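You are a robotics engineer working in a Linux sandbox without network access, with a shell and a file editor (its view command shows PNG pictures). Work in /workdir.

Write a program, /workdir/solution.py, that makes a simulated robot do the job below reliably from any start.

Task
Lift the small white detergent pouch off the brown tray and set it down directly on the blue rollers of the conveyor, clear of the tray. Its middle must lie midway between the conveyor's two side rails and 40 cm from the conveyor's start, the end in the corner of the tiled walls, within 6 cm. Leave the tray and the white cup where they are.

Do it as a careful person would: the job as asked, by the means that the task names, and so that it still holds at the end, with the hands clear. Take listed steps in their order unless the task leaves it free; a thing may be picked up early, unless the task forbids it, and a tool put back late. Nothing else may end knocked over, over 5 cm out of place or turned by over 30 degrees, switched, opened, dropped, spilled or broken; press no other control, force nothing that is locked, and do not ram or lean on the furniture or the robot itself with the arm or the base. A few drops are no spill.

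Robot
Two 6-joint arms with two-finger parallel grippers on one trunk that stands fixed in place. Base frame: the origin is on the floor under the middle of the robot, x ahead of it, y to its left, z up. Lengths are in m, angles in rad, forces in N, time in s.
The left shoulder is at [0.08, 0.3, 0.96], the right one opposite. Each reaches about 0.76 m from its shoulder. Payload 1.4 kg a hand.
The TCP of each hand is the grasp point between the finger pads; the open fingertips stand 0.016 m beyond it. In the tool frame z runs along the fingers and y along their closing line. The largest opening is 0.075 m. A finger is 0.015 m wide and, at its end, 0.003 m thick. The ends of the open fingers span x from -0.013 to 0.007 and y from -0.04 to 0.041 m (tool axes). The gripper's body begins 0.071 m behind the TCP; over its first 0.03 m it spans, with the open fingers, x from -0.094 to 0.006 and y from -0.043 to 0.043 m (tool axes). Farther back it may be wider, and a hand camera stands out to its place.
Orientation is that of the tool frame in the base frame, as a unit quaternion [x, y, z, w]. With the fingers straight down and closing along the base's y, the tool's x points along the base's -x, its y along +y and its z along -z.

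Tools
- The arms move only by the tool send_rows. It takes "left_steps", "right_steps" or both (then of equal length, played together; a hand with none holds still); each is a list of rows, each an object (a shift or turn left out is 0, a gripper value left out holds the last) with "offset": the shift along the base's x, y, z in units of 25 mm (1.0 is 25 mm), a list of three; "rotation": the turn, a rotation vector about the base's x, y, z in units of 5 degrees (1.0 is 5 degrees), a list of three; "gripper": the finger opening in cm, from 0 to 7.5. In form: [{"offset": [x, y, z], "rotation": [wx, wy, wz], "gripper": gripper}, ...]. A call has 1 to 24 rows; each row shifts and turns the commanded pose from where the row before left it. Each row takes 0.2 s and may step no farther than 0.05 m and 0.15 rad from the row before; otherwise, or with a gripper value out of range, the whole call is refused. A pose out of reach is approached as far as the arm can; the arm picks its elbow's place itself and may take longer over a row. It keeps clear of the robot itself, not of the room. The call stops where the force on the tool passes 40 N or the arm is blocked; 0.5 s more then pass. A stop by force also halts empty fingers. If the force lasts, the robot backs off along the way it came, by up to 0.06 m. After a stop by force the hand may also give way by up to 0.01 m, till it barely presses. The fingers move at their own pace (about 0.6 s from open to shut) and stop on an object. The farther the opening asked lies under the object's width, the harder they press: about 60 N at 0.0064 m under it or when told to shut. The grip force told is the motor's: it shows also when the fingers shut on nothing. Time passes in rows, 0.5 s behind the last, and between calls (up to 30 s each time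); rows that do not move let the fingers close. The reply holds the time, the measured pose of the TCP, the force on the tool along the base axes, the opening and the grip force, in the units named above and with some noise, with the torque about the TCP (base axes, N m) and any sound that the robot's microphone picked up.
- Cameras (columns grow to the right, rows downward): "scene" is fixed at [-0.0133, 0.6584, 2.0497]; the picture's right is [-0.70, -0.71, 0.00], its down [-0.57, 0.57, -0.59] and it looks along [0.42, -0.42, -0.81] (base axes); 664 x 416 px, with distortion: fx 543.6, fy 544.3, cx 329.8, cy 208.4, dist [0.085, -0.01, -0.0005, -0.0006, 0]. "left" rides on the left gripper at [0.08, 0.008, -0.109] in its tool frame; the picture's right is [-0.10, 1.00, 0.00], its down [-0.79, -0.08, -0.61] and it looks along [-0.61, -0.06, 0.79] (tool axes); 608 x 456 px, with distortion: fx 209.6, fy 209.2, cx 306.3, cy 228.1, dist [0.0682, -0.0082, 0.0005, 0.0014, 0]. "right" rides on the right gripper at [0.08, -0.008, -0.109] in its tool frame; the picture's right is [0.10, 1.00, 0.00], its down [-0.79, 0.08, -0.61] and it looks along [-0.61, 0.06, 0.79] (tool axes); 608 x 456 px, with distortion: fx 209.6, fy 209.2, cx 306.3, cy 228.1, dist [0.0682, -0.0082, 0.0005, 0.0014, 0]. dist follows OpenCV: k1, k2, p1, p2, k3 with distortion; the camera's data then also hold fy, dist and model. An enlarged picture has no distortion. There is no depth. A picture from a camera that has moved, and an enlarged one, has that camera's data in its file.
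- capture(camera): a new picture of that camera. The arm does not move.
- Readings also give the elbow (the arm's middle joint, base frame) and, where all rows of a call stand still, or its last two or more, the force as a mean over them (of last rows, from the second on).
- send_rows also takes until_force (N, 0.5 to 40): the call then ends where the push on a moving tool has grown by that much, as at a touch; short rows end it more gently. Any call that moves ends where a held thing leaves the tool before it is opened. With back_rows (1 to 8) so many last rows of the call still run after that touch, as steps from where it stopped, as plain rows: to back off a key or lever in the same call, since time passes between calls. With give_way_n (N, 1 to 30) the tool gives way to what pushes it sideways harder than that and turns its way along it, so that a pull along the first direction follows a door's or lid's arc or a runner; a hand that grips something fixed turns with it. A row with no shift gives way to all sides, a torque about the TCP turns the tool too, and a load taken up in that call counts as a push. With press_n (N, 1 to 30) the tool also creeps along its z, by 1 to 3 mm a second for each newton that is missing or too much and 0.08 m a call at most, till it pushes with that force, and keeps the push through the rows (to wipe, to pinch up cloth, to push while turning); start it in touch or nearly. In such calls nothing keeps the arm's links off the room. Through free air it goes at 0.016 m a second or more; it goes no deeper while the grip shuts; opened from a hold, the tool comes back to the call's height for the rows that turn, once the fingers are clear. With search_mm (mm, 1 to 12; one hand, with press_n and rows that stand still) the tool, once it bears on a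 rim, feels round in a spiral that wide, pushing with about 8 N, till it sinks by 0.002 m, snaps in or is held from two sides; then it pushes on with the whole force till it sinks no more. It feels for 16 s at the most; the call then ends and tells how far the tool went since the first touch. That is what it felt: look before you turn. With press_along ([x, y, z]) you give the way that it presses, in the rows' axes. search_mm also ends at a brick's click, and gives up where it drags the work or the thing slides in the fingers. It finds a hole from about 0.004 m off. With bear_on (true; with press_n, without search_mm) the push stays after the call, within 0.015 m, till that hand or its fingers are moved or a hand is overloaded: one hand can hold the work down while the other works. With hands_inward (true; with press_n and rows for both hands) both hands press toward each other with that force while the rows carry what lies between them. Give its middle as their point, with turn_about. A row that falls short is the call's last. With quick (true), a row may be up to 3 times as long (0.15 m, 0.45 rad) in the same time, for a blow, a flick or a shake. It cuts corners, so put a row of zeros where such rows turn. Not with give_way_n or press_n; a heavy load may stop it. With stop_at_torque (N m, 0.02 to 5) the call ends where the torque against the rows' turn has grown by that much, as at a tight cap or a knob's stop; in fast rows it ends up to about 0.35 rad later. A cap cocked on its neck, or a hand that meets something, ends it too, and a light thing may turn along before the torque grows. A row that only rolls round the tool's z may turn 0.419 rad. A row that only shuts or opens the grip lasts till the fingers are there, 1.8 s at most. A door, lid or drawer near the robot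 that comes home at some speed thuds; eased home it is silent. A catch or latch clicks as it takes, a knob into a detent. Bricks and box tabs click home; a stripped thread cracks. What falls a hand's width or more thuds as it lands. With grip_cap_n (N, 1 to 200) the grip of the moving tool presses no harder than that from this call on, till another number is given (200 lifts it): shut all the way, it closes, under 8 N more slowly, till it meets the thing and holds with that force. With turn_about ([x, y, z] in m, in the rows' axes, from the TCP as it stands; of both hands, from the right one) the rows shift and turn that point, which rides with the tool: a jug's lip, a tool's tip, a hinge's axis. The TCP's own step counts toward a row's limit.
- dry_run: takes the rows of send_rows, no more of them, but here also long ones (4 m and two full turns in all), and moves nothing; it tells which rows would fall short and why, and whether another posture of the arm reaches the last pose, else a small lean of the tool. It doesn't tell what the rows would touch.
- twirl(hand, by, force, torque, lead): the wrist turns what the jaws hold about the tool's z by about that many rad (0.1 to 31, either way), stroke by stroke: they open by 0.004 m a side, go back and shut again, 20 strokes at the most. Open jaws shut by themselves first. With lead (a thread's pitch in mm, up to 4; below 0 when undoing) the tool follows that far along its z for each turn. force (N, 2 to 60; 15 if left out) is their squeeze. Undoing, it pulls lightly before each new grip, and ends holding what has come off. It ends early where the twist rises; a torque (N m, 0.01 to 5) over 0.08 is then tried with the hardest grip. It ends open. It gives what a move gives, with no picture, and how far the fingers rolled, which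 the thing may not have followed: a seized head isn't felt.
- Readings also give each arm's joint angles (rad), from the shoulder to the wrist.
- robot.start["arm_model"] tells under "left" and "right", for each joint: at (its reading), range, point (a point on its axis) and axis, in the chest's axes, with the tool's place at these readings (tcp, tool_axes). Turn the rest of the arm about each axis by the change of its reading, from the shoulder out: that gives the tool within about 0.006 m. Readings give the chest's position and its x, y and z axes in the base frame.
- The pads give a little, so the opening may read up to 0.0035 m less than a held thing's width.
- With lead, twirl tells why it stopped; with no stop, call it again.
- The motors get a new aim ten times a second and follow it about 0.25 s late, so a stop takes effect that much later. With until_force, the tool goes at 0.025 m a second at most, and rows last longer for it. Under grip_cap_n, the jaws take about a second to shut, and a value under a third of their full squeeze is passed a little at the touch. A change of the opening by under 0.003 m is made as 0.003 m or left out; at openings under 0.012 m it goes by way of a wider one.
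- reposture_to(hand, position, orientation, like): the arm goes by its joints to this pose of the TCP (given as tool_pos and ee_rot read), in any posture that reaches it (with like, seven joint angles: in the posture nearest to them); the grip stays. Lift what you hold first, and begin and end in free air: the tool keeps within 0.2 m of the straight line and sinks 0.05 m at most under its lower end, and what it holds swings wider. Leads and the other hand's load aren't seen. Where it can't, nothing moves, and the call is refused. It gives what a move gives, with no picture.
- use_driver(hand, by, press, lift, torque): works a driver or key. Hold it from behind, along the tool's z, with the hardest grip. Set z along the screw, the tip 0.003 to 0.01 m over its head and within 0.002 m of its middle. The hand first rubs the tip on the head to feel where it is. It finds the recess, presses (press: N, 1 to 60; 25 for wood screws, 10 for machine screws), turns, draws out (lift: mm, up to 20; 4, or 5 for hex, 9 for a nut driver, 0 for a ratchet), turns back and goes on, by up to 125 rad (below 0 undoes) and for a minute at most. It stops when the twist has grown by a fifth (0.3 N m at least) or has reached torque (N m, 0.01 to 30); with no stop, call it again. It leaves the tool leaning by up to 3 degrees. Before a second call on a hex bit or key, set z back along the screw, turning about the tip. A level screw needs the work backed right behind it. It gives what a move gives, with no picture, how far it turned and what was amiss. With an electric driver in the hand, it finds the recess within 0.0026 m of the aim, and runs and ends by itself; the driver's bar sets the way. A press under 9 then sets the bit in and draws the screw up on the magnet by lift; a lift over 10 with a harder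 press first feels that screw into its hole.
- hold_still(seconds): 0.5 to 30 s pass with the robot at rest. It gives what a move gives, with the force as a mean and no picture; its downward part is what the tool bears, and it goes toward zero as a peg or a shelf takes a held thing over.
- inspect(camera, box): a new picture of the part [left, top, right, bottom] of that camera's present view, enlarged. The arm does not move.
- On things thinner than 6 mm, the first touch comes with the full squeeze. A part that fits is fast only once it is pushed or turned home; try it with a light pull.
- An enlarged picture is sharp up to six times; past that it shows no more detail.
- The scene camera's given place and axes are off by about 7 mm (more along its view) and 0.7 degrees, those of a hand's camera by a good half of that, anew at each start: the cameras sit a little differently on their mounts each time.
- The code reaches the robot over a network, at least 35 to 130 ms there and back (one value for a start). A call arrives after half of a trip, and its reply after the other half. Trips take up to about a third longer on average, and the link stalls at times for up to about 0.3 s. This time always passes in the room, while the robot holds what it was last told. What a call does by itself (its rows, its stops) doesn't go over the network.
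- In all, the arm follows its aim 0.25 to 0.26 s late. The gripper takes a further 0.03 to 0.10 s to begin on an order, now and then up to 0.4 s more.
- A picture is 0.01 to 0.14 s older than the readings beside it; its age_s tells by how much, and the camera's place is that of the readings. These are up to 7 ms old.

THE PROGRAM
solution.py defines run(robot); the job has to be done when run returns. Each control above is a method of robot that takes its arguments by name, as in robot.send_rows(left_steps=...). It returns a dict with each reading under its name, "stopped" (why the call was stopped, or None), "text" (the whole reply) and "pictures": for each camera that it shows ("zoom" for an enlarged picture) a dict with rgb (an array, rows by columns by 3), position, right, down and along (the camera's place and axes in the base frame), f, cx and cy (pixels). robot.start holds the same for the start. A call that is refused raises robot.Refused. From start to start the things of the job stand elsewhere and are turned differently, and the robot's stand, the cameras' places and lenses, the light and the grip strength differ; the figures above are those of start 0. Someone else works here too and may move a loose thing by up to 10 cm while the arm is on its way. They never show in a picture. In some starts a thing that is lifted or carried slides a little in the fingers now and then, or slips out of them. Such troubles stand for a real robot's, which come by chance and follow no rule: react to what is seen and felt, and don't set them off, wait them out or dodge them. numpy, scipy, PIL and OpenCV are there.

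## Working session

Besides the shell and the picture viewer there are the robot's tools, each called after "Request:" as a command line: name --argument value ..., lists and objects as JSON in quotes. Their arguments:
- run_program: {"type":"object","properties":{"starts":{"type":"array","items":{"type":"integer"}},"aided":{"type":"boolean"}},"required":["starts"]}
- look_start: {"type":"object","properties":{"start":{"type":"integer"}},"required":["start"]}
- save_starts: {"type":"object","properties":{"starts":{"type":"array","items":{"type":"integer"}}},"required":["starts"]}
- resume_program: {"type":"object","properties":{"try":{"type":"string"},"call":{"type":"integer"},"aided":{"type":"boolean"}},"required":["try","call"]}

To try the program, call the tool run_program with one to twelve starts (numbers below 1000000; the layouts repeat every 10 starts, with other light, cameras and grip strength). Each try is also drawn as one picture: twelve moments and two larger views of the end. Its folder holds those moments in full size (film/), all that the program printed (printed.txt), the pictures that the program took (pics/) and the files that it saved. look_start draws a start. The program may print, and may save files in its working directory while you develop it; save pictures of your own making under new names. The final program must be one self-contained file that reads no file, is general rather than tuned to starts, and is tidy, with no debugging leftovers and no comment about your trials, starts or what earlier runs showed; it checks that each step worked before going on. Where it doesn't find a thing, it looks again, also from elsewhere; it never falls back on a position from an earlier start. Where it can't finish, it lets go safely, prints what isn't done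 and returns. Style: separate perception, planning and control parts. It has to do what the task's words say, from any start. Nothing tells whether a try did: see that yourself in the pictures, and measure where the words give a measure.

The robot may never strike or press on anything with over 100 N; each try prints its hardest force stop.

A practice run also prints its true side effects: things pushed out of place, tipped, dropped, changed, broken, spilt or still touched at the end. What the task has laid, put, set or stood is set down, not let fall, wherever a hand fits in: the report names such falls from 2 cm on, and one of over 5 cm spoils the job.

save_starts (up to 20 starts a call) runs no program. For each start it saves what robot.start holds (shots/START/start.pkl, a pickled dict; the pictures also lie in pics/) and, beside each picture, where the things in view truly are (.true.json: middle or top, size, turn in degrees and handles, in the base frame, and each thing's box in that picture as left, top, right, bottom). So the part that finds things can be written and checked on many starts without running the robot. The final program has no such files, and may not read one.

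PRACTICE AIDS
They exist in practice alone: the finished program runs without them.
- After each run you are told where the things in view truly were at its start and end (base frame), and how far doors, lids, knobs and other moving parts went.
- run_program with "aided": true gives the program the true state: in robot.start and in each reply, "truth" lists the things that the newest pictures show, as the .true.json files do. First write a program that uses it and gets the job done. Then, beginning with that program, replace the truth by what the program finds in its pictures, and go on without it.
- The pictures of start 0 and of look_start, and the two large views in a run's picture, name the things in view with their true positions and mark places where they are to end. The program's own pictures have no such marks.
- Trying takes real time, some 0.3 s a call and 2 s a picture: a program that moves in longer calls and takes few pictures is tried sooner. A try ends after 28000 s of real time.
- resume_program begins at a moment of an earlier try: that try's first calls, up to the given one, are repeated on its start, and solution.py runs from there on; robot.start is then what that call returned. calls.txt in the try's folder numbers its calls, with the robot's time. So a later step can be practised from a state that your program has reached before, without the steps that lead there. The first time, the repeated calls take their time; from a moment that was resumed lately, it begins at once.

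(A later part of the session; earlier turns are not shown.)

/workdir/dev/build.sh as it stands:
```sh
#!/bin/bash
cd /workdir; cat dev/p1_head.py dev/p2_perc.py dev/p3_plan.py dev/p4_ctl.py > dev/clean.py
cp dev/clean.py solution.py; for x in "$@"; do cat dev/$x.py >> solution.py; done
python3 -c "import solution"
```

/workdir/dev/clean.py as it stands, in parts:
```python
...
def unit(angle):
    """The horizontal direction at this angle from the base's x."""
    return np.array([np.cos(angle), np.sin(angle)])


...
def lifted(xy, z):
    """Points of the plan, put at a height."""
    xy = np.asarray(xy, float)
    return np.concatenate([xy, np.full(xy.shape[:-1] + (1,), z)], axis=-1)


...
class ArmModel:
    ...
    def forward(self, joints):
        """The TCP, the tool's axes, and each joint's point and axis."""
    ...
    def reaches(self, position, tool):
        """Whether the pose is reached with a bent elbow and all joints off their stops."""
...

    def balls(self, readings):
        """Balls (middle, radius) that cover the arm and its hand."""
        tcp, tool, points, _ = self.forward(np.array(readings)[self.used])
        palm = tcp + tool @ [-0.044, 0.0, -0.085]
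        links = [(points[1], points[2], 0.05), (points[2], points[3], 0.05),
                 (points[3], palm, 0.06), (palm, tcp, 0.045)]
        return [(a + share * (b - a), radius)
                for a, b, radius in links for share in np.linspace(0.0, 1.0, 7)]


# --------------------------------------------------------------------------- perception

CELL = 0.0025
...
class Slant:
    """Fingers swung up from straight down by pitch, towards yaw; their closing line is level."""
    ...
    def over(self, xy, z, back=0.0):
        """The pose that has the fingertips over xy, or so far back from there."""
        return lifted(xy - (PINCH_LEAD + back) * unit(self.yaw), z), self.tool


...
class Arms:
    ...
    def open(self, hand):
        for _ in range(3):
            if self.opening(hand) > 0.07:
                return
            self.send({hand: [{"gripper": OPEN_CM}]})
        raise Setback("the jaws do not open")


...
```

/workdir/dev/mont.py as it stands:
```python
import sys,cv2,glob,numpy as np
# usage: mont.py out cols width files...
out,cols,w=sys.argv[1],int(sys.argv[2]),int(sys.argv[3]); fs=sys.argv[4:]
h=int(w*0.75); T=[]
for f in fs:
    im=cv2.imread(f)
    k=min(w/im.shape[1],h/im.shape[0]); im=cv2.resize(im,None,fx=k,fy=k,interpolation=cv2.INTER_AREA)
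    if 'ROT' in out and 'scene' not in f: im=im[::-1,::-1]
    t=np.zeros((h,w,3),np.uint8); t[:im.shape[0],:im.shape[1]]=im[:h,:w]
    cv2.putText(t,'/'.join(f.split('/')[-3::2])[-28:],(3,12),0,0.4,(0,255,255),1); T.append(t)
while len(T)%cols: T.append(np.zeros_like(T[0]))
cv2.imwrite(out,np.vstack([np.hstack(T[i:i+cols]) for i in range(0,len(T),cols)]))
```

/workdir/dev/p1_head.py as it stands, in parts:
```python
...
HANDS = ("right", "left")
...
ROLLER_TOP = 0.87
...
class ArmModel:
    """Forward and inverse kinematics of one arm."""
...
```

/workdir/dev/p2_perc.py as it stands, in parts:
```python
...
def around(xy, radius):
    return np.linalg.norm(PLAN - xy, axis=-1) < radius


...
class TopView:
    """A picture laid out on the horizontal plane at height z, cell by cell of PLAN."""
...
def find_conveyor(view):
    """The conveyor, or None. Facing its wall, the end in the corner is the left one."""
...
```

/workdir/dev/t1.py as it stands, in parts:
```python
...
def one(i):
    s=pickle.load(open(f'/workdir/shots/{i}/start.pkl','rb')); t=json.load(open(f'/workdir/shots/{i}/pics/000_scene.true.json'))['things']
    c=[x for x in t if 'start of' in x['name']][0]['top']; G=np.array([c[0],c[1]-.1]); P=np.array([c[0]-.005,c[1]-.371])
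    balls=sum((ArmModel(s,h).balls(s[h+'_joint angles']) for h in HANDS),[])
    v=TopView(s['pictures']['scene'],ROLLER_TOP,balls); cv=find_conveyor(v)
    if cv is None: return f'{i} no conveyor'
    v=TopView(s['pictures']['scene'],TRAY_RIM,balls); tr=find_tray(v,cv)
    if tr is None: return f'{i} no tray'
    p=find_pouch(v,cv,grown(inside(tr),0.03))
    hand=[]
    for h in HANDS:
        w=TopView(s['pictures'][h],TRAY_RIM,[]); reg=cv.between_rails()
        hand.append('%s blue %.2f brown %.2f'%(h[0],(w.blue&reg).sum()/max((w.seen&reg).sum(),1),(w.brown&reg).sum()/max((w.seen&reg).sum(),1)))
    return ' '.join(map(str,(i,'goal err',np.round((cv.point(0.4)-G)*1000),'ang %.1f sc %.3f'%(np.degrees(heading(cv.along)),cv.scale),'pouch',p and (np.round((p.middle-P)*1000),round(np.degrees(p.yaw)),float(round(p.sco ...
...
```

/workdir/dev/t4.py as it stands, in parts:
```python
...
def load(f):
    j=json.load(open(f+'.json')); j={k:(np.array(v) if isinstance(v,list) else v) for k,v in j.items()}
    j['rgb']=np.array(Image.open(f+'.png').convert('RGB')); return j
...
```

Request:
save_starts --starts '[140,141,142,143,144,145,146,147,148,149,150,151,152,153,154,155,156,157,158,159]'

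```text
shots/140: start.pkl, pics/000_scene.true.json, pics/000_right.true.json, pics/000_left.true.json
shots/141: start.pkl, pics/000_scene.true.json, pics/000_right.true.json, pics/000_left.true.json
shots/142: start.pkl, pics/000_scene.true.json, pics/000_right.true.json, pics/000_left.true.json
shots/143: start.pkl, pics/000_scene.true.json, pics/000_right.true.json, pics/000_left.true.json
shots/144: start.pkl, pics/000_scene.true.json, pics/000_right.true.json, pics/000_left.true.json
shots/145: start.pkl, pics/000_scene.true.json, pics/000_right.true.json, pics/000_left.true.json
shots/146: start.pkl, pics/000_scene.true.json, pics/000_right.true.json, pics/000_left.true.json
shots/147: start.pkl, pics/000_scene.true.json, pics/000_right.true.json, pics/000_left.true.json
shots/148: start.pkl, pics/000_scene.true.json, pics/000_right.true.json, pics/000_left.true.json
shots/149: start.pkl, pics/000_scene.true.json, pics/000_right.true.json, pics/000_left.true.json
shots/150: start.pkl, pics/000_scene.true.json, pics/000_right.true.json, pics/000_left.true.json
shots/151: start.pkl, pics/000_scene.true.json, pics/000_right.true.json, pics/000_left.true.json
shots/152: start.pkl, pics/000_scene.true.json, pics/000_right.true.json, pics/000_left.true.json
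shots/153: start.pkl, pics/000_scene.true.json, pics/000_right.true.json, pics/000_left.true.json
shots/154: start.pkl, pics/000_scene.true.json, pics/000_right.true.json, pics/000_left.true.json
shots/155: start.pkl, pics/000_scene.true.json, pics/000_right.true.json, pics/000_left.true.json
shots/156: start.pkl, pics/000_scene.true.json, pics/000_right.true.json, pics/000_left.true.json
shots/157: start.pkl, pics/000_scene.true.json, pics/000_right.true.json, pics/000_left.true.json
shots/158: start.pkl, pics/000_scene.true.json, pics/000_right.true.json, pics/000_left.true.json
shots/159: start.pkl, pics/000_scene.true.json, pics/000_right.true.json, pics/000_left.true.json
```

```bash
cd /workdir; python3 - <<'E'
s=open('dev/t1.py').read()
s=s.replace("""c=[x for x in t if 'start of' in x['name']][0]['top'];""","""b=[x for x in t if 'roller' in x['name']][0]; k=int(b['name'].split()[-1]); c=[b['centre'][0],b['centre'][1]+(k-1)*.068-.25];""")
open('dev/t1.py','w').write(s)
E
python3 dev/t1.py 100 160
```

```text
100 goal err [ 38. -26.] ang -92.0 sc 0.980 pouch (([ 22., -28.]), -1, 1.0, ([132.,  95.]), 'rel', ([16., -4.])) tray 0.124
101 goal err [ 22. -23.] ang -91.6 sc 1.008 pouch (([ 10., -23.]), -1, 1.0, ([131.,  96.]), 'rel', ([12.,  3.])) tray 0.127
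102 goal err [6. 8.] ang -88.0 sc 0.984 pouch (([7., 5.]), -1, 1.0, ([131.,  88.]), 'rel', ([-1., -2.])) tray 0.123
103 goal err [ -5. -66.] ang -89.0 sc 1.010 pouch (([-7.,  0.]), -1, 0.67, ([132.,  89.]), 'rel', ([  2., -64.])) tray 0.060
104 goal err [-20.   4.] ang -89.0 sc 1.018 pouch None tray 0.128
105 goal err [  -7. -115.] ang -89.0 sc 1.025 pouch (([-6., 23.]), -2, 1.0, ([126.,  89.]), 'rel', ([  -1., -134.])) tray -0.010
106 goal err [-15.  -6.] ang -89.4 sc 1.021 pouch (([-0., -3.]), -1, 0.92, ([133.,  91.]), 'rel', ([-14.,   3.])) tray 0.125
107 goal err [  7. -19.] ang -89.5 sc 1.003 pouch None tray 0.126
108 goal err [12. -5.] ang -88.9 sc 0.975 pouch (([36., -4.]), 92, 0.88, ([92., 65.]), 'rel', ([-24.,  -8.])) tray 0.125
109 goal err [-3. 20.] ang -89.0 sc 1.002 pouch (([24., 12.]), -91, 0.8, ([95., 74.]), 'rel', ([-27.,   9.])) tray 0.225
110 goal err [12. -1.] ang -91.0 sc 1.017 pouch (([1., 1.]), -1, 1.0, ([127.,  92.]), 'rel', ([11.,  2.])) tray 0.124
111 goal err [-15. -14.] ang -88.4 sc 1.026 pouch (([17., -7.]), 92, 0.83, ([90., 68.]), 'rel', ([-33.,  -1.])) tray 0.120
112 goal err [  2. -13.] ang -89.1 sc 1.011 pouch (([  3., -16.]), -2, 1.0, ([132.,  95.]), 'rel', ([-1.,  6.])) tray 0.132
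113 goal err [-2.  1.] ang -89.0 sc 1.002 pouch None tray 0.128
114 goal err [14.  3.] ang -89.5 sc 1.011 pouch (([10., -1.]), 1, 0.45, ([133.,  96.]), 'rel', ([4., 6.])) tray 0.133
115 goal err [   6. -122.] ang -88.5 sc 1.006 pouch (([ 3., 13.]), -2, 1.0, ([128.,  89.]), 'rel', ([   4., -135.])) tray -0.012
116 goal err [-1.  3.] ang -89.5 sc 1.007 pouch (([-3.,  1.]), -2, 1.0, ([126.,  93.]), 'rel', ([2., 4.])) tray 0.131
117 goal err [-22.  11.] ang -88.9 sc 1.002 pouch (([ 3., 12.]), -96, 0.96, ([98., 88.]), 'rel', ([-25.,  -0.])) tray 0.128
118 goal err [4. 3.] ang -89.9 sc 1.009 pouch (([ 3., -3.]), -3, 0.96, ([132.,  95.]), 'rel', ([1., 9.])) tray 0.138
119 goal err [12. 10.] ang -89.0 sc 0.998 pouch None tray 0.127
120 goal err [15.  1.] ang -90.1 sc 1.004 pouch (([10.,  2.]), 0, 1.0, ([131.,  96.]), 'rel', ([5., 0.])) tray 0.124
121 goal err [19.  4.] ang -91.0 sc 1.012 pouch (([9., 6.]), 0, 1.0, ([128.,  93.]), 'rel', ([10.,  1.])) tray 0.125
122 goal err [-12.   3.] ang -90.0 sc 1.016 pouch (([-14.,   4.]), 2, 1.0, ([127.,  92.]), 'rel', ([1., 3.])) tray 0.125
123 goal err [ 8. -2.] ang -88.5 sc 1.000 pouch None tray 0.128
124 goal err [20. 32.] ang -88.4 sc 0.990 pouch None tray 0.141
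125 goal err [4. 7.] ang -91.0 sc 1.031 pouch (([-5., 11.]), 0, 1.0, ([127.,  91.]), 'rel', ([9., 5.])) tray 0.127
126 goal err [22.  1.] ang -90.5 sc 1.000 pouch (([15., -1.]), 0, 1.0, ([131.,  96.]), 'rel', ([7., 2.])) tray 0.129
127 goal err [-0. -2.] ang -88.5 sc 1.011 pouch None tray 0.123
128 goal err [ -8. -11.] ang -89.9 sc 1.017 pouch (([-10., -10.]), -1, 0.75, ([133.,  90.]), 'rel', ([2., 4.])) tray 0.127
129 goal err [ 17. -21.] ang -91.0 sc 1.000 pouch (([ 10., -18.]), 0, 1.0, ([131.,  94.]), 'rel', ([ 7., -3.])) tray 0.124
130 goal err [-9. -8.] ang -90.5 sc 1.020 pouch (([-10.,  -9.]), -3, 1.0, ([129.,  95.]), 'rel', ([1., 6.])) tray 0.132
131 goal err [ 8. 17.] ang -89.5 sc 1.002 pouch (([ 5., 15.]), -1, 1.0, ([131.,  95.]), 'rel', ([2., 3.])) tray 0.132
132 goal err [-11.  -7.] ang -89.0 sc 1.027 pouch (([-10.,  -4.]), -1, 0.79, ([133.,  90.]), 'rel', ([-1.,  5.])) tray 0.123
133 goal err [-7.  8.] ang -89.5 sc 1.011 pouch None tray 0.135
134 goal err [36. -4.] ang -87.4 sc 1.000 pouch (([9., 2.]), 0, 1.0, ([125.,  91.]), 'rel', ([27., -6.])) tray 0.121
135 no conveyor
136 goal err [ 4. -4.] ang -89.5 sc 1.019 pouch None tray 0.131
137 goal err [ 1. 29.] ang -88.4 sc 1.000 pouch None tray 0.136
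138 goal err [ 12. -13.] ang -88.5 sc 0.991 pouch (([ 26., -10.]), -92, 0.95, ([94., 91.]), 'rel', ([-14.,  -4.])) tray 0.127
139 goal err [32. 26.] ang -89.0 sc 0.990 pouch None tray 0.150
140 goal err [2. 5.] ang -89.9 sc 1.007 pouch (([ 2., -1.]), -3, 1.0, ([130.,  95.]), 'rel', ([1., 8.])) tray 0.136
141 goal err [21.  5.] ang -89.5 sc 0.999 pouch (([16.,  2.]), -2, 1.0, ([128.,  93.]), 'rel', ([6., 3.])) tray 0.130
142 goal err [2. 4.] ang -89.0 sc 1.003 pouch (([3., 1.]), -2, 1.0, ([129.,  90.]), 'rel', ([-1.,  4.])) tray 0.127
143 no conveyor
144 goal err [  8. -16.] ang -90.1 sc 1.013 pouch None tray 0.124
145 goal err [  -4. -128.] ang -89.5 sc 1.004 pouch (([-3.,  5.]), -1, 1.0, ([133.,  93.]), 'rel', ([  -1., -132.])) tray -0.006
146 goal err [26. 19.] ang -91.0 sc 1.018 pouch (([12., 20.]), 0, 1.0, ([129.,  95.]), 'rel', ([14.,  4.])) tray 0.126
147 goal err [ 5. 13.] ang -89.4 sc 0.993 pouch (([8., 6.]), 11, 0.8, ([126.,  87.]), 'rel', ([-3.,  5.])) tray 0.128
148 goal err [ 6. -6.] ang -88.9 sc 1.011 pouch (([ 6., -6.]), -1, 0.83, ([128.,  93.]), 'rel', ([-1.,  3.])) tray 0.127
149 goal err [12. 10.] ang -89.0 sc 1.008 pouch (([6., 6.]), 1, 0.46, ([133.,  94.]), 'rel', ([7., 7.])) tray 0.130
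150 goal err [-20. -15.] ang -89.0 sc 1.026 pouch (([-16., -11.]), -2, 1.0, ([127.,  87.]), 'rel', ([-4.,  3.])) tray 0.120
151 goal err [ 9. -0.] ang -89.5 sc 1.002 pouch (([ 9., -2.]), -1, 1.0, ([131.,  95.]), 'rel', ([0., 3.])) tray 0.130
152 goal err [14. -1.] ang -90.5 sc 1.004 pouch (([ 9., -2.]), 1, 1.0, ([129.,  90.]), 'rel', ([5., 3.])) tray 0.126
153 goal err [-1.  5.] ang -90.0 sc 0.998 pouch None tray 0.133
154 goal err [-13. -10.] ang -89.5 sc 1.018 pouch (([ -6., -12.]), 3, 0.73, ([125.,  88.]), 'rel', ([-7.,  7.])) tray 0.125
155 goal err [-3. -1.] ang -89.5 sc 1.017 pouch None tray 0.132
156 goal err [ -1. -18.] ang -88.5 sc 1.011 pouch (([  1., -12.]), -1, 0.79, ([133.,  90.]), 'rel', ([-3., -3.])) tray 0.117
157 goal err [ 16. -12.] ang -91.0 sc 1.003 pouch (([  6., -14.]), 0, 1.0, ([130.,  94.]), 'rel', ([10.,  2.])) tray 0.126
158 goal err [-15. -28.] ang -89.0 sc 1.029 pouch (([-16., -17.]), 0, 0.51, ([133.,  88.]), 'rel', ([ 0., -4.])) tray 0.119
159 goal err [4. 6.] ang -88.4 sc 1.006 pouch None tray 0.125
```

```bash
cd /workdir; cat > dev/t6.py <<'E'
import sys,time,pickle,json
exec(open('/workdir/dev/p1_head.py').read()+open('/workdir/dev/p2_perc.py').read())
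from PIL import Image
rows=[]
for i in map(int,sys.argv[1:]):
    s=pickle.load(open(f'/workdir/shots/{i}/start.pkl','rb'))
    balls=sum((ArmModel(s,h).balls(s[h+'_joint angles']) for h in HANDS),[])
    p=s['pictures']['scene']
    v=TopView(p,ROLLER_TOP,balls); cv=find_conveyor(v)
    im=np.dstack([v.brightness]*3); im[v.blue]=[0,0,255]; im[v.brown]=[160,80,0]; im[~v.seen]=[0,100,0]
    if cv: im[around(cv.start,0.01)]=[255,0,0]
    im=im[::-1,::-1][20:,:520].astype(np.uint8)
    rows.append(np.vstack([np.array(Image.fromarray(p['rgb']).resize((520,326))),im]))
Image.fromarray(np.vstack([np.hstack(rows[:3]),np.hstack(rows[3:6])])).save('/tmp/m.png')
E
python3 dev/t6.py 103 105 115 145 135 143
```

```text
(no output)
```

View /tmp/m.png

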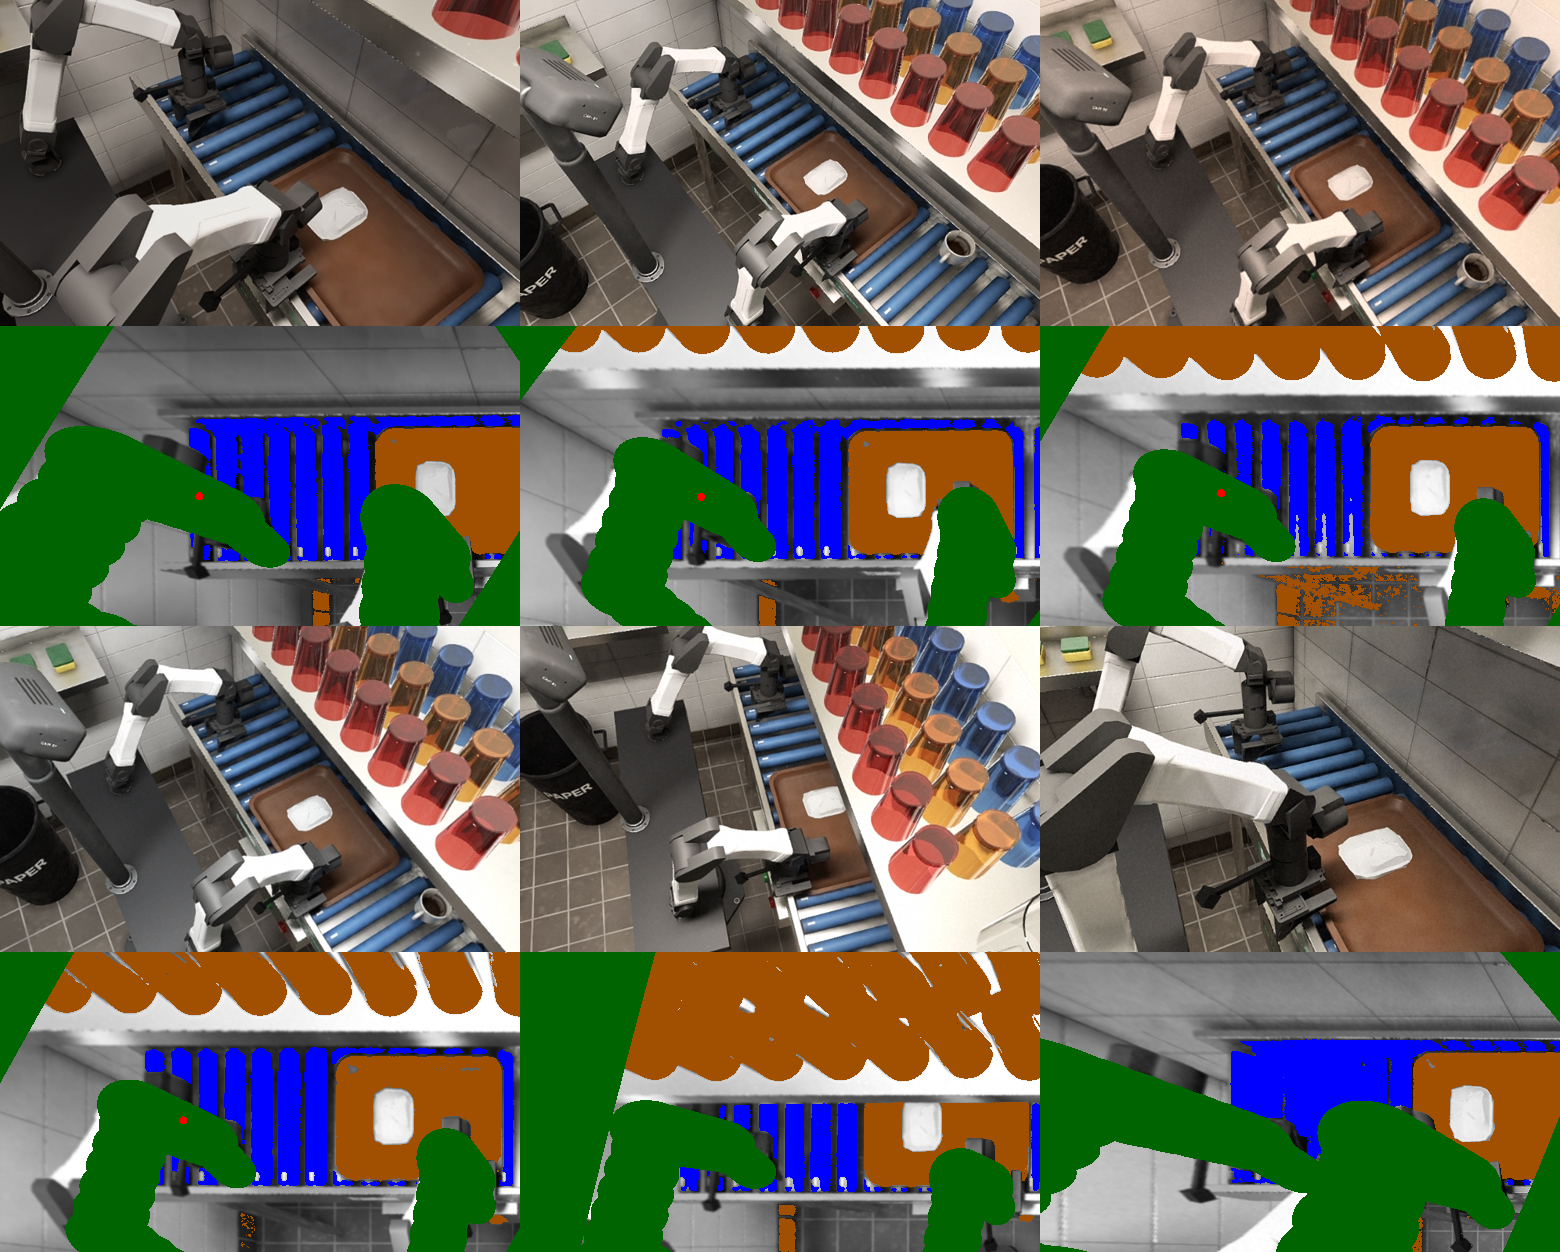

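```bash
cd /workdir; python3 dev/mont.py /tmp/m.png 8 250 $(for i in $(seq 100 159); do echo shots/$i/pics/000_scene.png; done); python3 - <<'E'
import json,numpy as np
P=[]
for i in list(range(20))+list(range(100,160)):
    j=json.load(open(f'/workdir/shots/{i}/pics/000_scene.json')); P.append([i,*j['position'],j['f']])
P=np.array(P)
for l in range(10):
    print(l,' '.join('%d:(%.2f,%.2f,%.2f)'%tuple(p[:4]) for p in P if p[0]%10==l), set(np.round(P[P[:,0]%10==l,4],-1)))
E
```

```text
0 0:(-0.01,0.66,2.05) 10:(0.06,-0.85,1.76) 100:(0.18,0.52,1.79) 110:(0.15,0.67,1.66) 120:(0.11,0.59,1.70) 130:(0.18,-0.34,1.79) 140:(-0.04,-0.53,2.00) 150:(0.19,-0.48,1.69) {np.float64(450.0), np.float64(460.0), np.float64(540.0), np.float64(470.0)}
1 1:(-0.00,-0.49,2.07) 11:(0.16,0.51,1.80) 101:(0.12,0.53,1.75) 111:(0.18,-0.49,1.62) 121:(0.06,0.55,1.72) 131:(0.11,-0.31,1.78) 141:(0.05,-0.35,1.73) 151:(0.20,-0.36,1.79) {np.float64(480.0), np.float64(490.0), np.float64(540.0)}
2 2:(0.21,-0.40,1.77) 12:(0.02,0.64,1.59) 102:(0.30,-0.51,1.71) 112:(0.18,-0.46,1.70) 122:(0.11,0.53,1.74) 132:(0.02,-0.67,1.94) 142:(0.10,-0.67,1.97) 152:(0.11,0.48,1.78) {np.float64(480.0), np.float64(450.0), np.float64(460.0), np.float64(470.0), np.float64(540.0)}
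3 3:(0.16,-0.51,1.66) 13:(0.08,-0.30,1.76) 103:(0.14,-0.49,1.60) 113:(0.15,-0.50,1.66) 123:(0.07,-0.42,1.68) 133:(-0.11,-0.43,1.99) 143:(0.19,-0.62,1.47) 153:(0.09,-0.42,1.69) {np.float64(490.0), np.float64(540.0), np.float64(510.0)}
4 4:(0.14,-0.40,1.74) 14:(0.06,-0.37,1.71) 104:(0.11,-0.48,1.66) 114:(0.15,-0.29,1.76) 124:(0.00,-0.88,1.70) 134:(0.25,-0.64,1.47) 144:(0.06,-0.82,1.82) 154:(0.23,-0.51,1.64) {np.float64(520.0), np.float64(490.0), np.float64(540.0), np.float64(510.0)}
5 5:(0.23,-0.65,1.53) 15:(0.10,-0.52,1.61) 105:(-0.03,-0.55,2.01) 115:(0.05,-0.57,2.04) 125:(0.13,0.59,1.77) 135:(0.23,-0.63,2.06) 145:(0.07,-0.57,2.05) 155:(0.17,-0.91,1.76) {np.float64(520.0), np.float64(450.0), np.float64(460.0), np.float64(540.0)}
6 6:(0.29,-0.61,1.58) 16:(0.33,-1.00,1.64) 106:(0.23,-0.66,2.01) 116:(0.17,-0.34,1.75) 126:(0.16,0.53,1.73) 136:(0.22,-0.59,1.55) 146:(0.15,0.61,1.66) 156:(0.34,-0.54,1.67) {np.float64(480.0), np.float64(460.0), np.float64(540.0), np.float64(470.0)}
7 7:(0.26,-0.60,1.53) 17:(0.24,-1.00,1.65) 107:(0.14,-0.58,1.57) 117:(0.21,-0.98,1.68) 127:(0.13,-0.56,1.59) 137:(0.07,-0.45,1.61) 147:(0.13,-0.85,1.75) 157:(0.07,0.52,1.73) {np.float64(490.0), np.float64(540.0), np.float64(470.0)}
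8 8:(0.14,-0.57,2.04) 18:(0.27,-0.33,1.80) 108:(0.33,-0.67,1.49) 118:(0.10,-0.50,2.06) 128:(0.13,-0.60,2.01) 138:(0.37,-0.69,1.48) 148:(0.15,-0.38,1.71) 158:(0.33,-0.62,1.58) {np.float64(540.0)}
9 9:(0.04,-0.38,1.69) 19:(0.07,-0.43,1.62) 109:(0.18,-0.41,1.70) 119:(0.18,-0.52,1.66) 129:(0.16,0.47,1.78) 139:(-0.14,-1.17,1.93) 149:(0.05,-0.39,1.69) 159:(0.12,-0.52,1.62) {np.float64(490.0), np.float64(540.0)}
```

View /tmp/m.png

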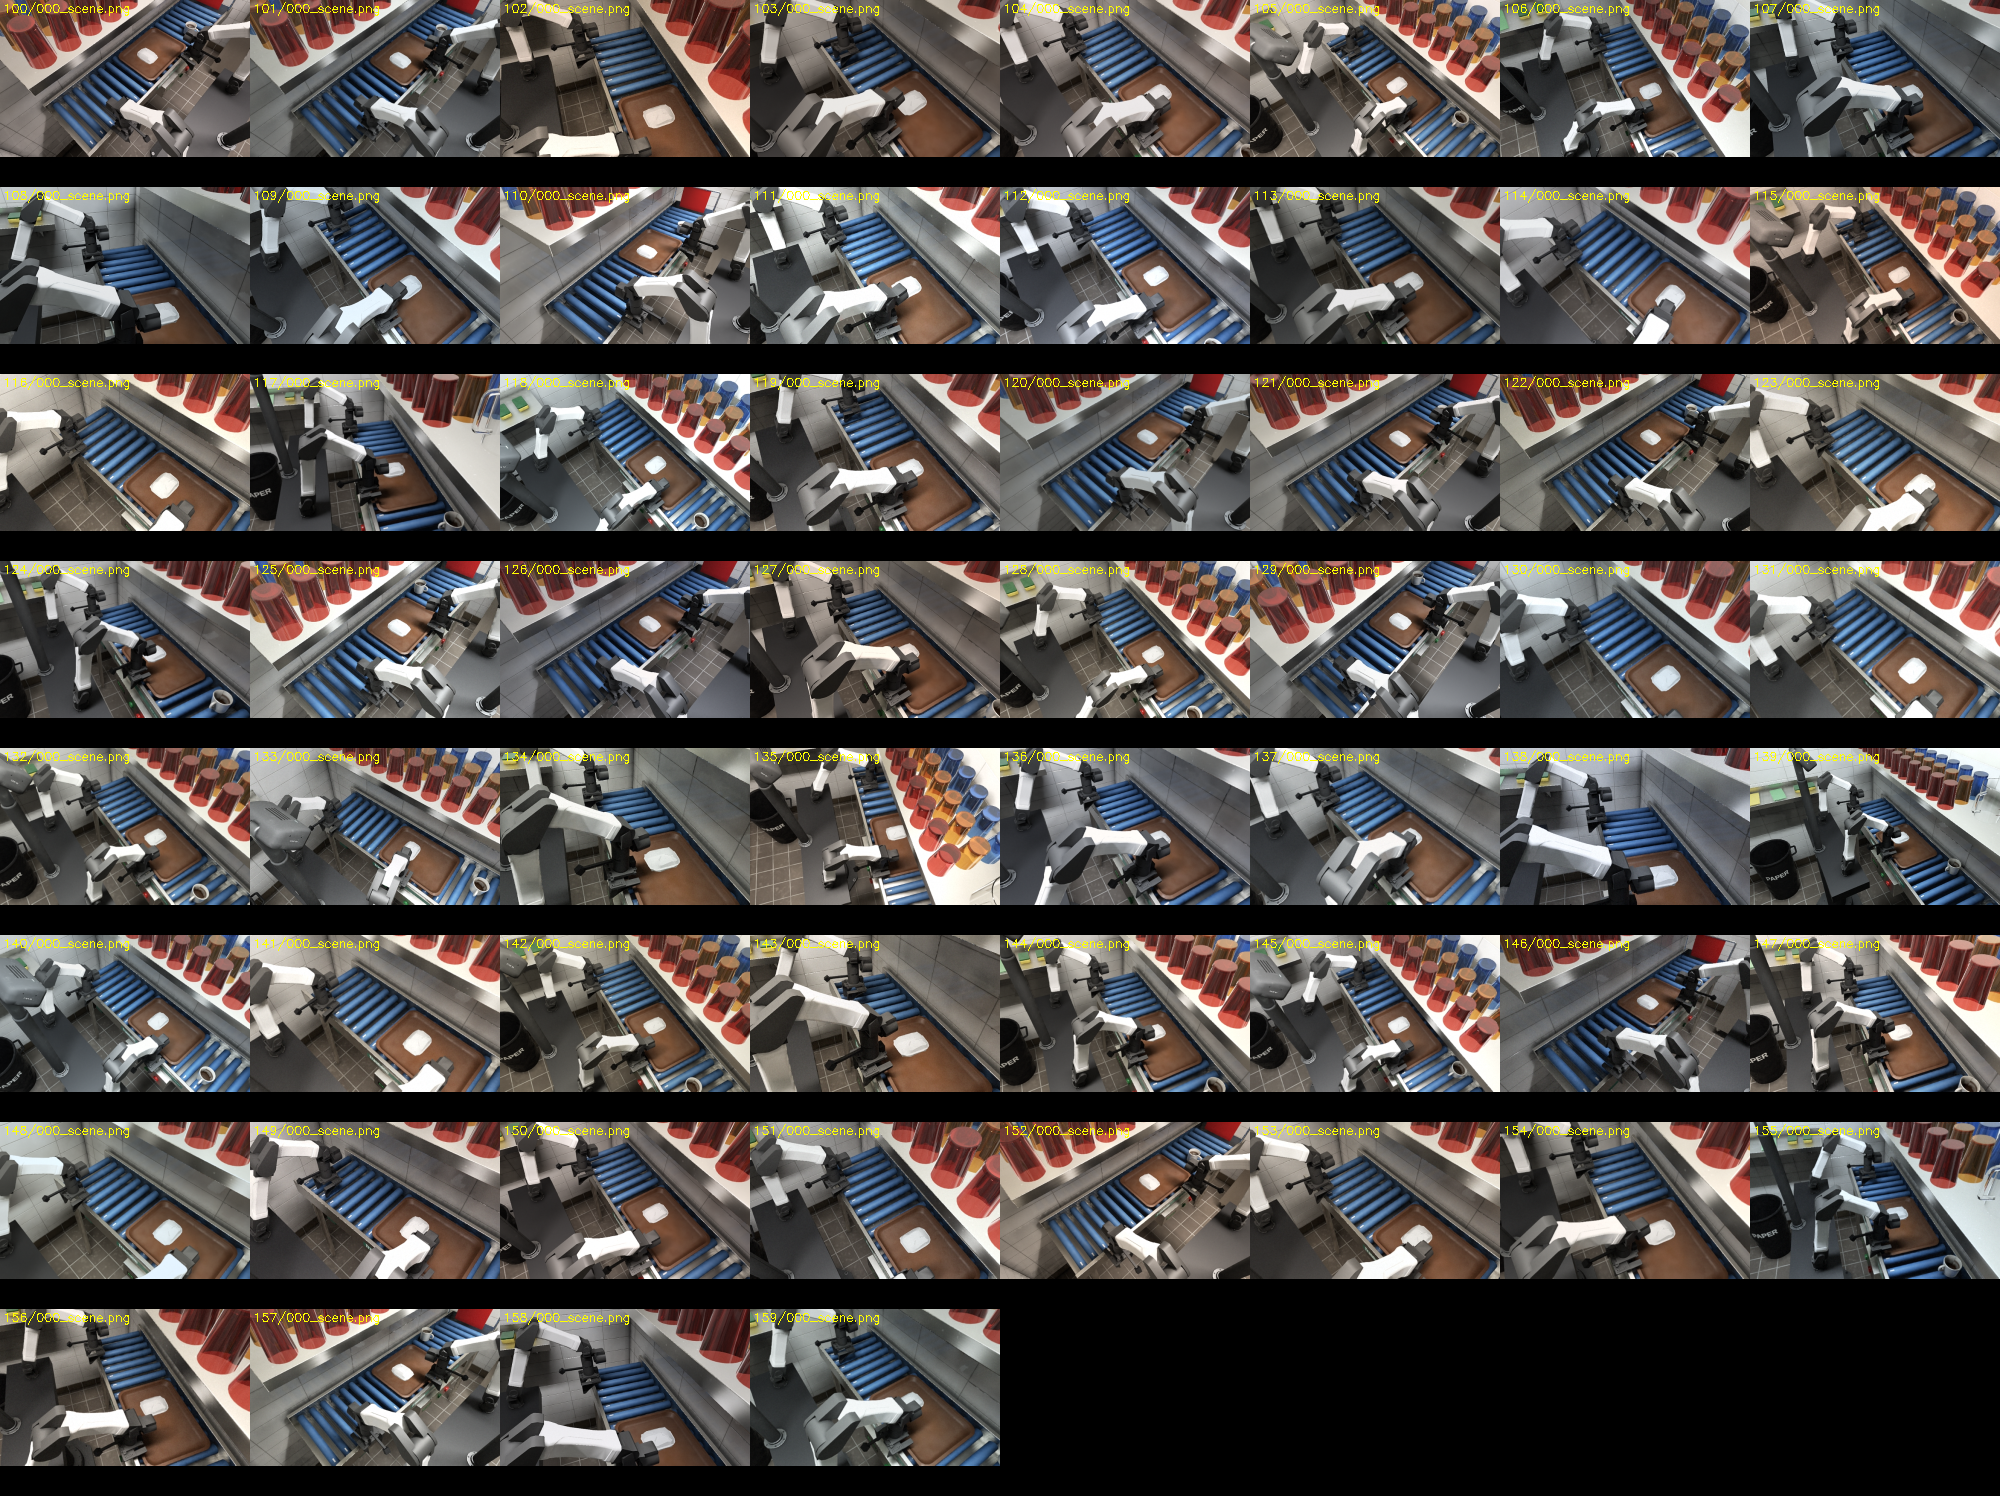

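```bash
cd /workdir; python3 - <<'E'
p='dev/p1_head.py'; s=open(p).read()
a=s.index('    def balls(self')
s=s[:a]+'''    def balls(self, readings):
        """Balls (middle, radius) that cover the arm, its hand and the hand's camera."""
        tcp, tool, points, _ = self.forward(np.array(readings)[self.used])
        palm, camera, motor = (tcp + tool @ part
                               for part in ([-0.044, 0, -0.085], [0.08, 0, -0.109], [-0.1, 0, -0.23]))
        links = [(points[1], points[2], 0.055), (points[2], points[3], 0.06), (points[3], motor, 0.05),
                 (motor, palm, 0.06), (palm, tcp, 0.05), (palm, camera, 0.025)]
        return [(a + share * (b - a), radius)
                for a, b, radius in links for share in np.linspace(0.0, 1.0, 7)]


'''
open(p,'w').write(s)
E
dev/build.sh
cat > dev/t7.py <<'E'
import sys,pickle,json,cv2,numpy as np
sys.path.insert(0,'dev')
import clean as S
from PIL import Image
out=[]
for i in map(int,sys.argv[1:]):
    s=pickle.load(open(f'/workdir/shots/{i}/start.pkl','rb')); p=s['pictures']['scene']; im=p['rgb'].copy()
    R=np.array([p['right'],p['down'],p['along']]); K=np.array([[p['f'],0,p['cx']],[0,p['fy'],p['cy']],[0,0,1]])
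    m=np.zeros(im.shape[:2],np.uint8)
    for h in S.HANDS:
        A=S.ArmModel(s,h)
        for c,r in A.balls(s[h+'_joint angles']):
            q=R@(c-p['position']); uv=cv2.projectPoints(q[None],np.zeros(3),np.zeros(3),K,np.array(p['dist'],float))[0].ravel()
            cv2.circle(m,tuple(np.clip(uv,-3000,3000).astype(int).tolist()),int(p['f']*r/q[2]),1,-1)
    tcp,tool,pts,_=A.forward(np.array(s[h+'_joint angles'])[A.used]); 
    im=np.clip(im.astype(float)**0.7*5.3,0,255).astype(np.uint8)
    cv2.drawContours(im,cv2.findContours(m,cv2.RETR_LIST,cv2.CHAIN_APPROX_NONE)[0],-1,(0,255,0),1); out.append(im)
print(((pts-tcp)@tool).round(3))
Image.fromarray(np.vstack([np.hstack(out[:2]),np.hstack(out[2:4])])).save('/tmp/m.png')
E
python3 dev/t7.py 143 145 110 108
```

```text
[[ 0.337 -0.003 -0.034]
 [ 0.317 -0.002 -0.074]
 [ 0.198 -0.    -0.31 ]
 [-0.044  0.    -0.24 ]
 [-0.083  0.    -0.166]
 [-0.044 -0.    -0.131]]
```

View /tmp/m.png

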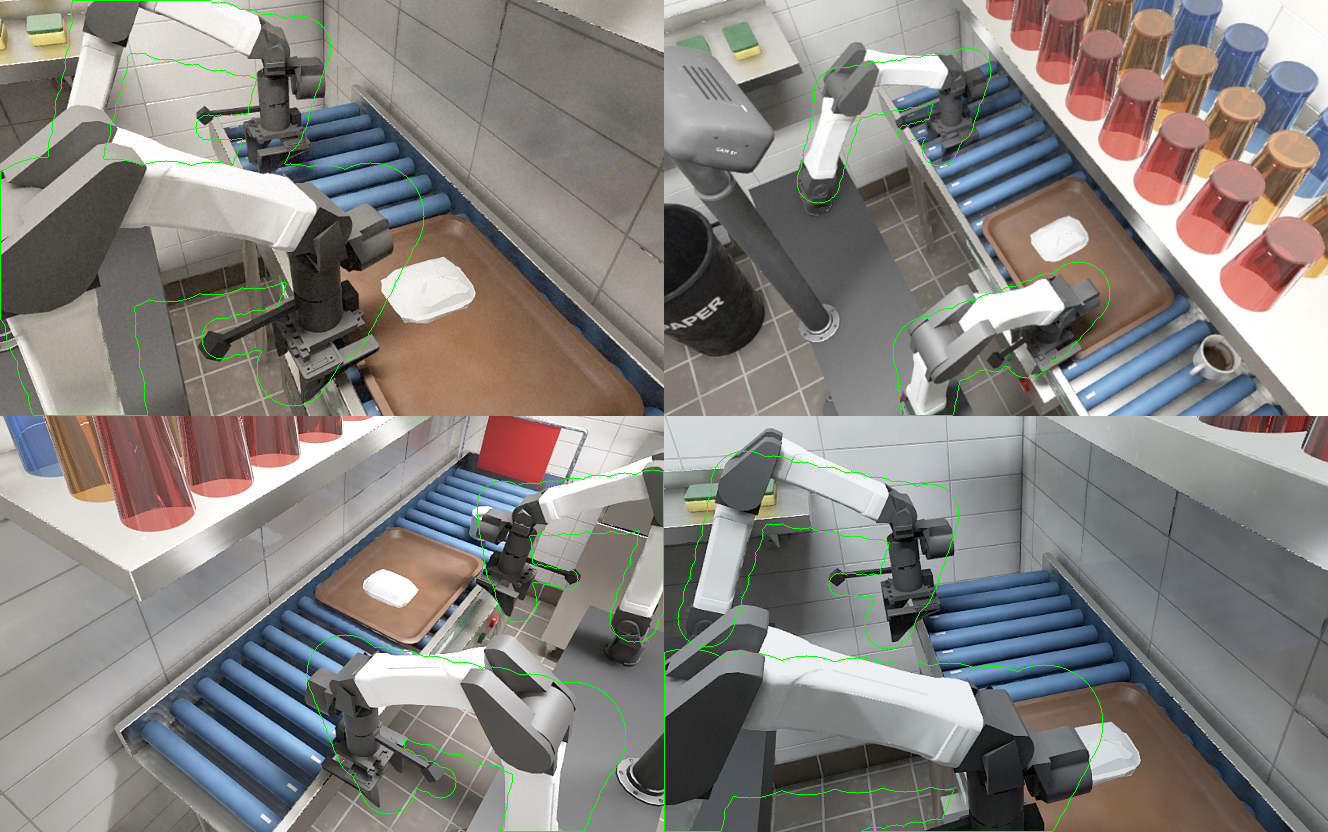

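```bash
cd /workdir; python3 - <<'E'
p='dev/p1_head.py'; s=open(p).read()
a=s.index('    def balls(self')
s=s[:a]+'''    def balls(self, readings):
        """Balls (middle, radius) that cover the arm, its hand and the hand's camera."""
        tcp, tool, (_, shoulder, elbow, wrist, *_), _ = self.forward(np.array(readings)[self.used])
        bend = np.cross(wrist - elbow, np.cross(elbow - shoulder, wrist - elbow))
        knuckle = elbow + 0.055 * bend / np.linalg.norm(bend)
        palm, camera, motor = (tcp + tool @ part
                               for part in ([-0.044, 0, -0.085], [0.08, 0, -0.109], [-0.1, 0, -0.19]))
        links = [(shoulder, elbow, 0.05), (elbow, knuckle, 0.055), (knuckle, wrist, 0.05), (wrist, motor, 0.045),
                 (wrist, palm, 0.055), (palm, tcp, 0.05), (palm, camera, 0.025)]
        return [(a + share * (b - a), radius)
                for a, b, radius in links for share in np.linspace(0.0, 1.0, 7)]


'''
open(p,'w').write(s)
E
dev/build.sh; python3 dev/t7.py 143 145 110 108
cat > dev/t8.py <<'E'
import sys,pickle,json,cv2,numpy as np
sys.path.insert(0,'dev')
import clean as S
from scipy.optimize import least_squares
ids=list(range(20))+list(range(100,160))
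s=pickle.load(open('shots/0/start.pkl','rb'))
lay={0:(.58,-.151),2:(.58,-.151),1:(.53,-.151),7:(.53,-.151),3:(.53,-.201),4:(.53,-.201),9:(.53,-.201),5:(.53,-.101),6:(.63,-.151),8:(.63,-.151)}
eyes={i:np.array(json.load(open(f'shots/{i}/pics/000_scene.json'))['position']) for i in ids}
for h,sg in (('right',-1),('left',1)):
  A=S.ArmModel(s,h); print(h,A.limits.round(2).tolist())
  for yaw,r,pitch,z in [(0.45,.225,.35,1.005),(0.9,.225,.35,1.005),(1.3,.225,.35,1.005),(0.45,.17,.35,1.005),(0.9,.17,.35,1.005),(0.0,.17,.35,1.005),(0.45,.2,.7,0.98),(0.9,.2,.7,0.98),(0.45,.225,1.0,1.005),(0.9,.225,1.0,1.005),(0.45,.225,1.3,1.03)]:
    sl=S.Slant(sg*yaw,pitch); pos,tool=sl.over(A.base+r*S.unit(sl.yaw),z)
    def f(q):
        t,R,_,_=A.forward(q); return np.r_[t-pos,0.2*(R-tool).ravel()]
    o=least_squares(f,A.rest,bounds=A.limits.T); rd=np.zeros(7); rd[A.used]=o.x
    B=A.balls(rd); res=[]
    for i in ids:
        x,y=lay[i%10]; g=np.stack(np.meshgrid(x+np.linspace(-.16,.16,9),y+np.linspace(-.16,.68,22)),-1).reshape(-1,2)
        rays=S.lifted(g,0.88)-eyes[i]; rays/=np.linalg.norm(rays,axis=1,keepdims=True); hid=np.zeros(len(g),bool)
        for c,rad in B:
            t=c-eyes[i]; hid|=rays@t>np.sqrt(max(t@t-rad**2,0))
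        res.append(hid.mean())
    res=np.array(res); print((yaw,r,pitch,z),'err %.4f'%np.sqrt(2*o.cost),A.reaches(pos,tool),o.x.round(2),'mean %.3f'%res.mean(),[(ids[k],float(res[k].round(2))) for k in np.argsort(-res)[:4]])
E
python3 dev/t8.py
```

```text
[[ 0.337 -0.003 -0.034]
 [ 0.317 -0.002 -0.074]
 [ 0.198 -0.    -0.31 ]
 [-0.044  0.    -0.24 ]
 [-0.083  0.    -0.166]
 [-0.044 -0.    -0.131]]
right [[-2.58, 3.02], [-1.54, 2.06], [0.03, 3.05], [-1.54, 1.54], [0.03, 3.11], [-2.06, 2.06]]
(0.45, 0.225, 0.35, 1.005) err 0.0000 True [-0.45 -0.38  2.03  1.14  1.57  0.  ] mean 0.027 [(124, 0.24), (139, 0.23), (143, 0.17), (107, 0.12)]
(0.9, 0.225, 0.35, 1.005) err 0.0000 True [-0.9  -0.38  2.03  1.14  1.57  0.  ] mean 0.002 [(139, 0.09), (124, 0.08), (0, 0.0), (1, 0.0)]
(1.3, 0.225, 0.35, 1.005) err 0.0000 True [-1.3  -0.38  2.03  1.14  1.57  0.  ] mean 0.000 [(0, 0.0), (1, 0.0), (2, 0.0), (3, 0.0)]
(0.45, 0.17, 0.35, 1.005) err 0.0000 True [-0.45 -0.59  2.13  1.25  1.57  0.  ] mean 0.007 [(139, 0.11), (124, 0.11), (19, 0.04), (137, 0.03)]
(0.9, 0.17, 0.35, 1.005) err 0.0000 True [-0.9  -0.59  2.13  1.25  1.57  0.  ] mean 0.001 [(139, 0.03), (124, 0.02), (0, 0.0), (1, 0.0)]
(0.0, 0.17, 0.35, 1.005) err 0.0000 True [ 0.   -0.59  2.13  1.25  1.57  0.  ] mean 0.018 [(124, 0.15), (139, 0.14), (137, 0.07), (19, 0.07)]
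(0.45, 0.2, 0.7, 0.98) err 0.0000 True [-0.45 -0.85  2.43  0.86  1.57  0.  ] mean 0.000 [(139, 0.02), (124, 0.02), (0, 0.0), (1, 0.0)]
(0.9, 0.2, 0.7, 0.98) err 0.0000 True [-0.9  -0.85  2.43  0.86  1.57  0.  ] mean 0.000 [(0, 0.0), (1, 0.0), (2, 0.0), (3, 0.0)]
(0.45, 0.225, 1.0, 1.005) err 0.0000 True [-0.45 -1.03  2.53  0.63  1.57  0.  ] mean 0.000 [(139, 0.01), (0, 0.0), (2, 0.0), (1, 0.0)]
(0.9, 0.225, 1.0, 1.005) err 0.0000 True [-0.9  -1.03  2.53  0.63  1.57  0.  ] mean 0.000 [(0, 0.0), (1, 0.0), (2, 0.0), (3, 0.0)]
(0.45, 0.225, 1.3, 1.03) err 0.0000 True [-0.45 -1.31  2.68  0.47  1.57  0.  ] mean 0.000 [(139, 0.02), (124, 0.01), (0, 0.0), (1, 0.0)]
left [[-2.58, 3.02], [-1.54, 2.06], [0.03, 3.05], [-1.54, 1.54], [0.03, 3.11], [-2.06, 2.06]]
(0.45, 0.225, 0.35, 1.005) err 0.0000 True [-0.45 -0.38  2.03  1.14  1.57  0.  ] mean 0.008 [(12, 0.22), (121, 0.1), (157, 0.08), (101, 0.04)]
(0.9, 0.225, 0.35, 1.005) err 0.0000 True [-0.9  -0.38  2.03  1.14  1.57  0.  ] mean 0.001 [(12, 0.07), (121, 0.02), (157, 0.01), (2, 0.0)]
(1.3, 0.225, 0.35, 1.005) err 0.0000 True [-1.3  -0.38  2.03  1.14  1.57  0.  ] mean 0.000 [(0, 0.0), (1, 0.0), (2, 0.0), (3, 0.0)]
(0.45, 0.17, 0.35, 1.005) err 0.0000 True [-0.45 -0.59  2.13  1.25  1.57  0.  ] mean 0.002 [(12, 0.09), (121, 0.03), (157, 0.02), (101, 0.01)]
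(0.9, 0.17, 0.35, 1.005) err 0.0000 True [-0.9  -0.59  2.13  1.25  1.57  0.  ] mean 0.000 [(0, 0.0), (1, 0.0), (2, 0.0), (3, 0.0)]
(0.0, 0.17, 0.35, 1.005) err 0.0000 True [ 0.   -0.59  2.13  1.25  1.57  0.  ] mean 0.003 [(12, 0.13), (121, 0.05), (157, 0.04), (101, 0.02)]
(0.45, 0.2, 0.7, 0.98) err 0.0000 True [-0.45 -0.85  2.43  0.86  1.57  0.  ] mean 0.000 [(0, 0.0), (1, 0.0), (2, 0.0), (3, 0.0)]
(0.9, 0.2, 0.7, 0.98) err 0.0000 True [-0.9  -0.85  2.43  0.86  1.57  0.  ] mean 0.000 [(0, 0.0), (1, 0.0), (2, 0.0), (3, 0.0)]
(0.45, 0.225, 1.0, 1.005) err 0.0000 True [-0.45 -1.03  2.53  0.63  1.57  0.  ] mean 0.000 [(0, 0.0), (1, 0.0), (2, 0.0), (3, 0.0)]
(0.9, 0.225, 1.0, 1.005) err 0.0000 True [-0.9  -1.03  2.53  0.63  1.57  0.  ] mean 0.000 [(0, 0.0), (1, 0.0), (2, 0.0), (3, 0.0)]
(0.45, 0.225, 1.3, 1.03) err 0.0000 True [-0.45 -1.31  2.68  0.47  1.57  0.  ] mean 0.000 [(0, 0.0), (1, 0.0), (2, 0.0), (3, 0.0)]
```

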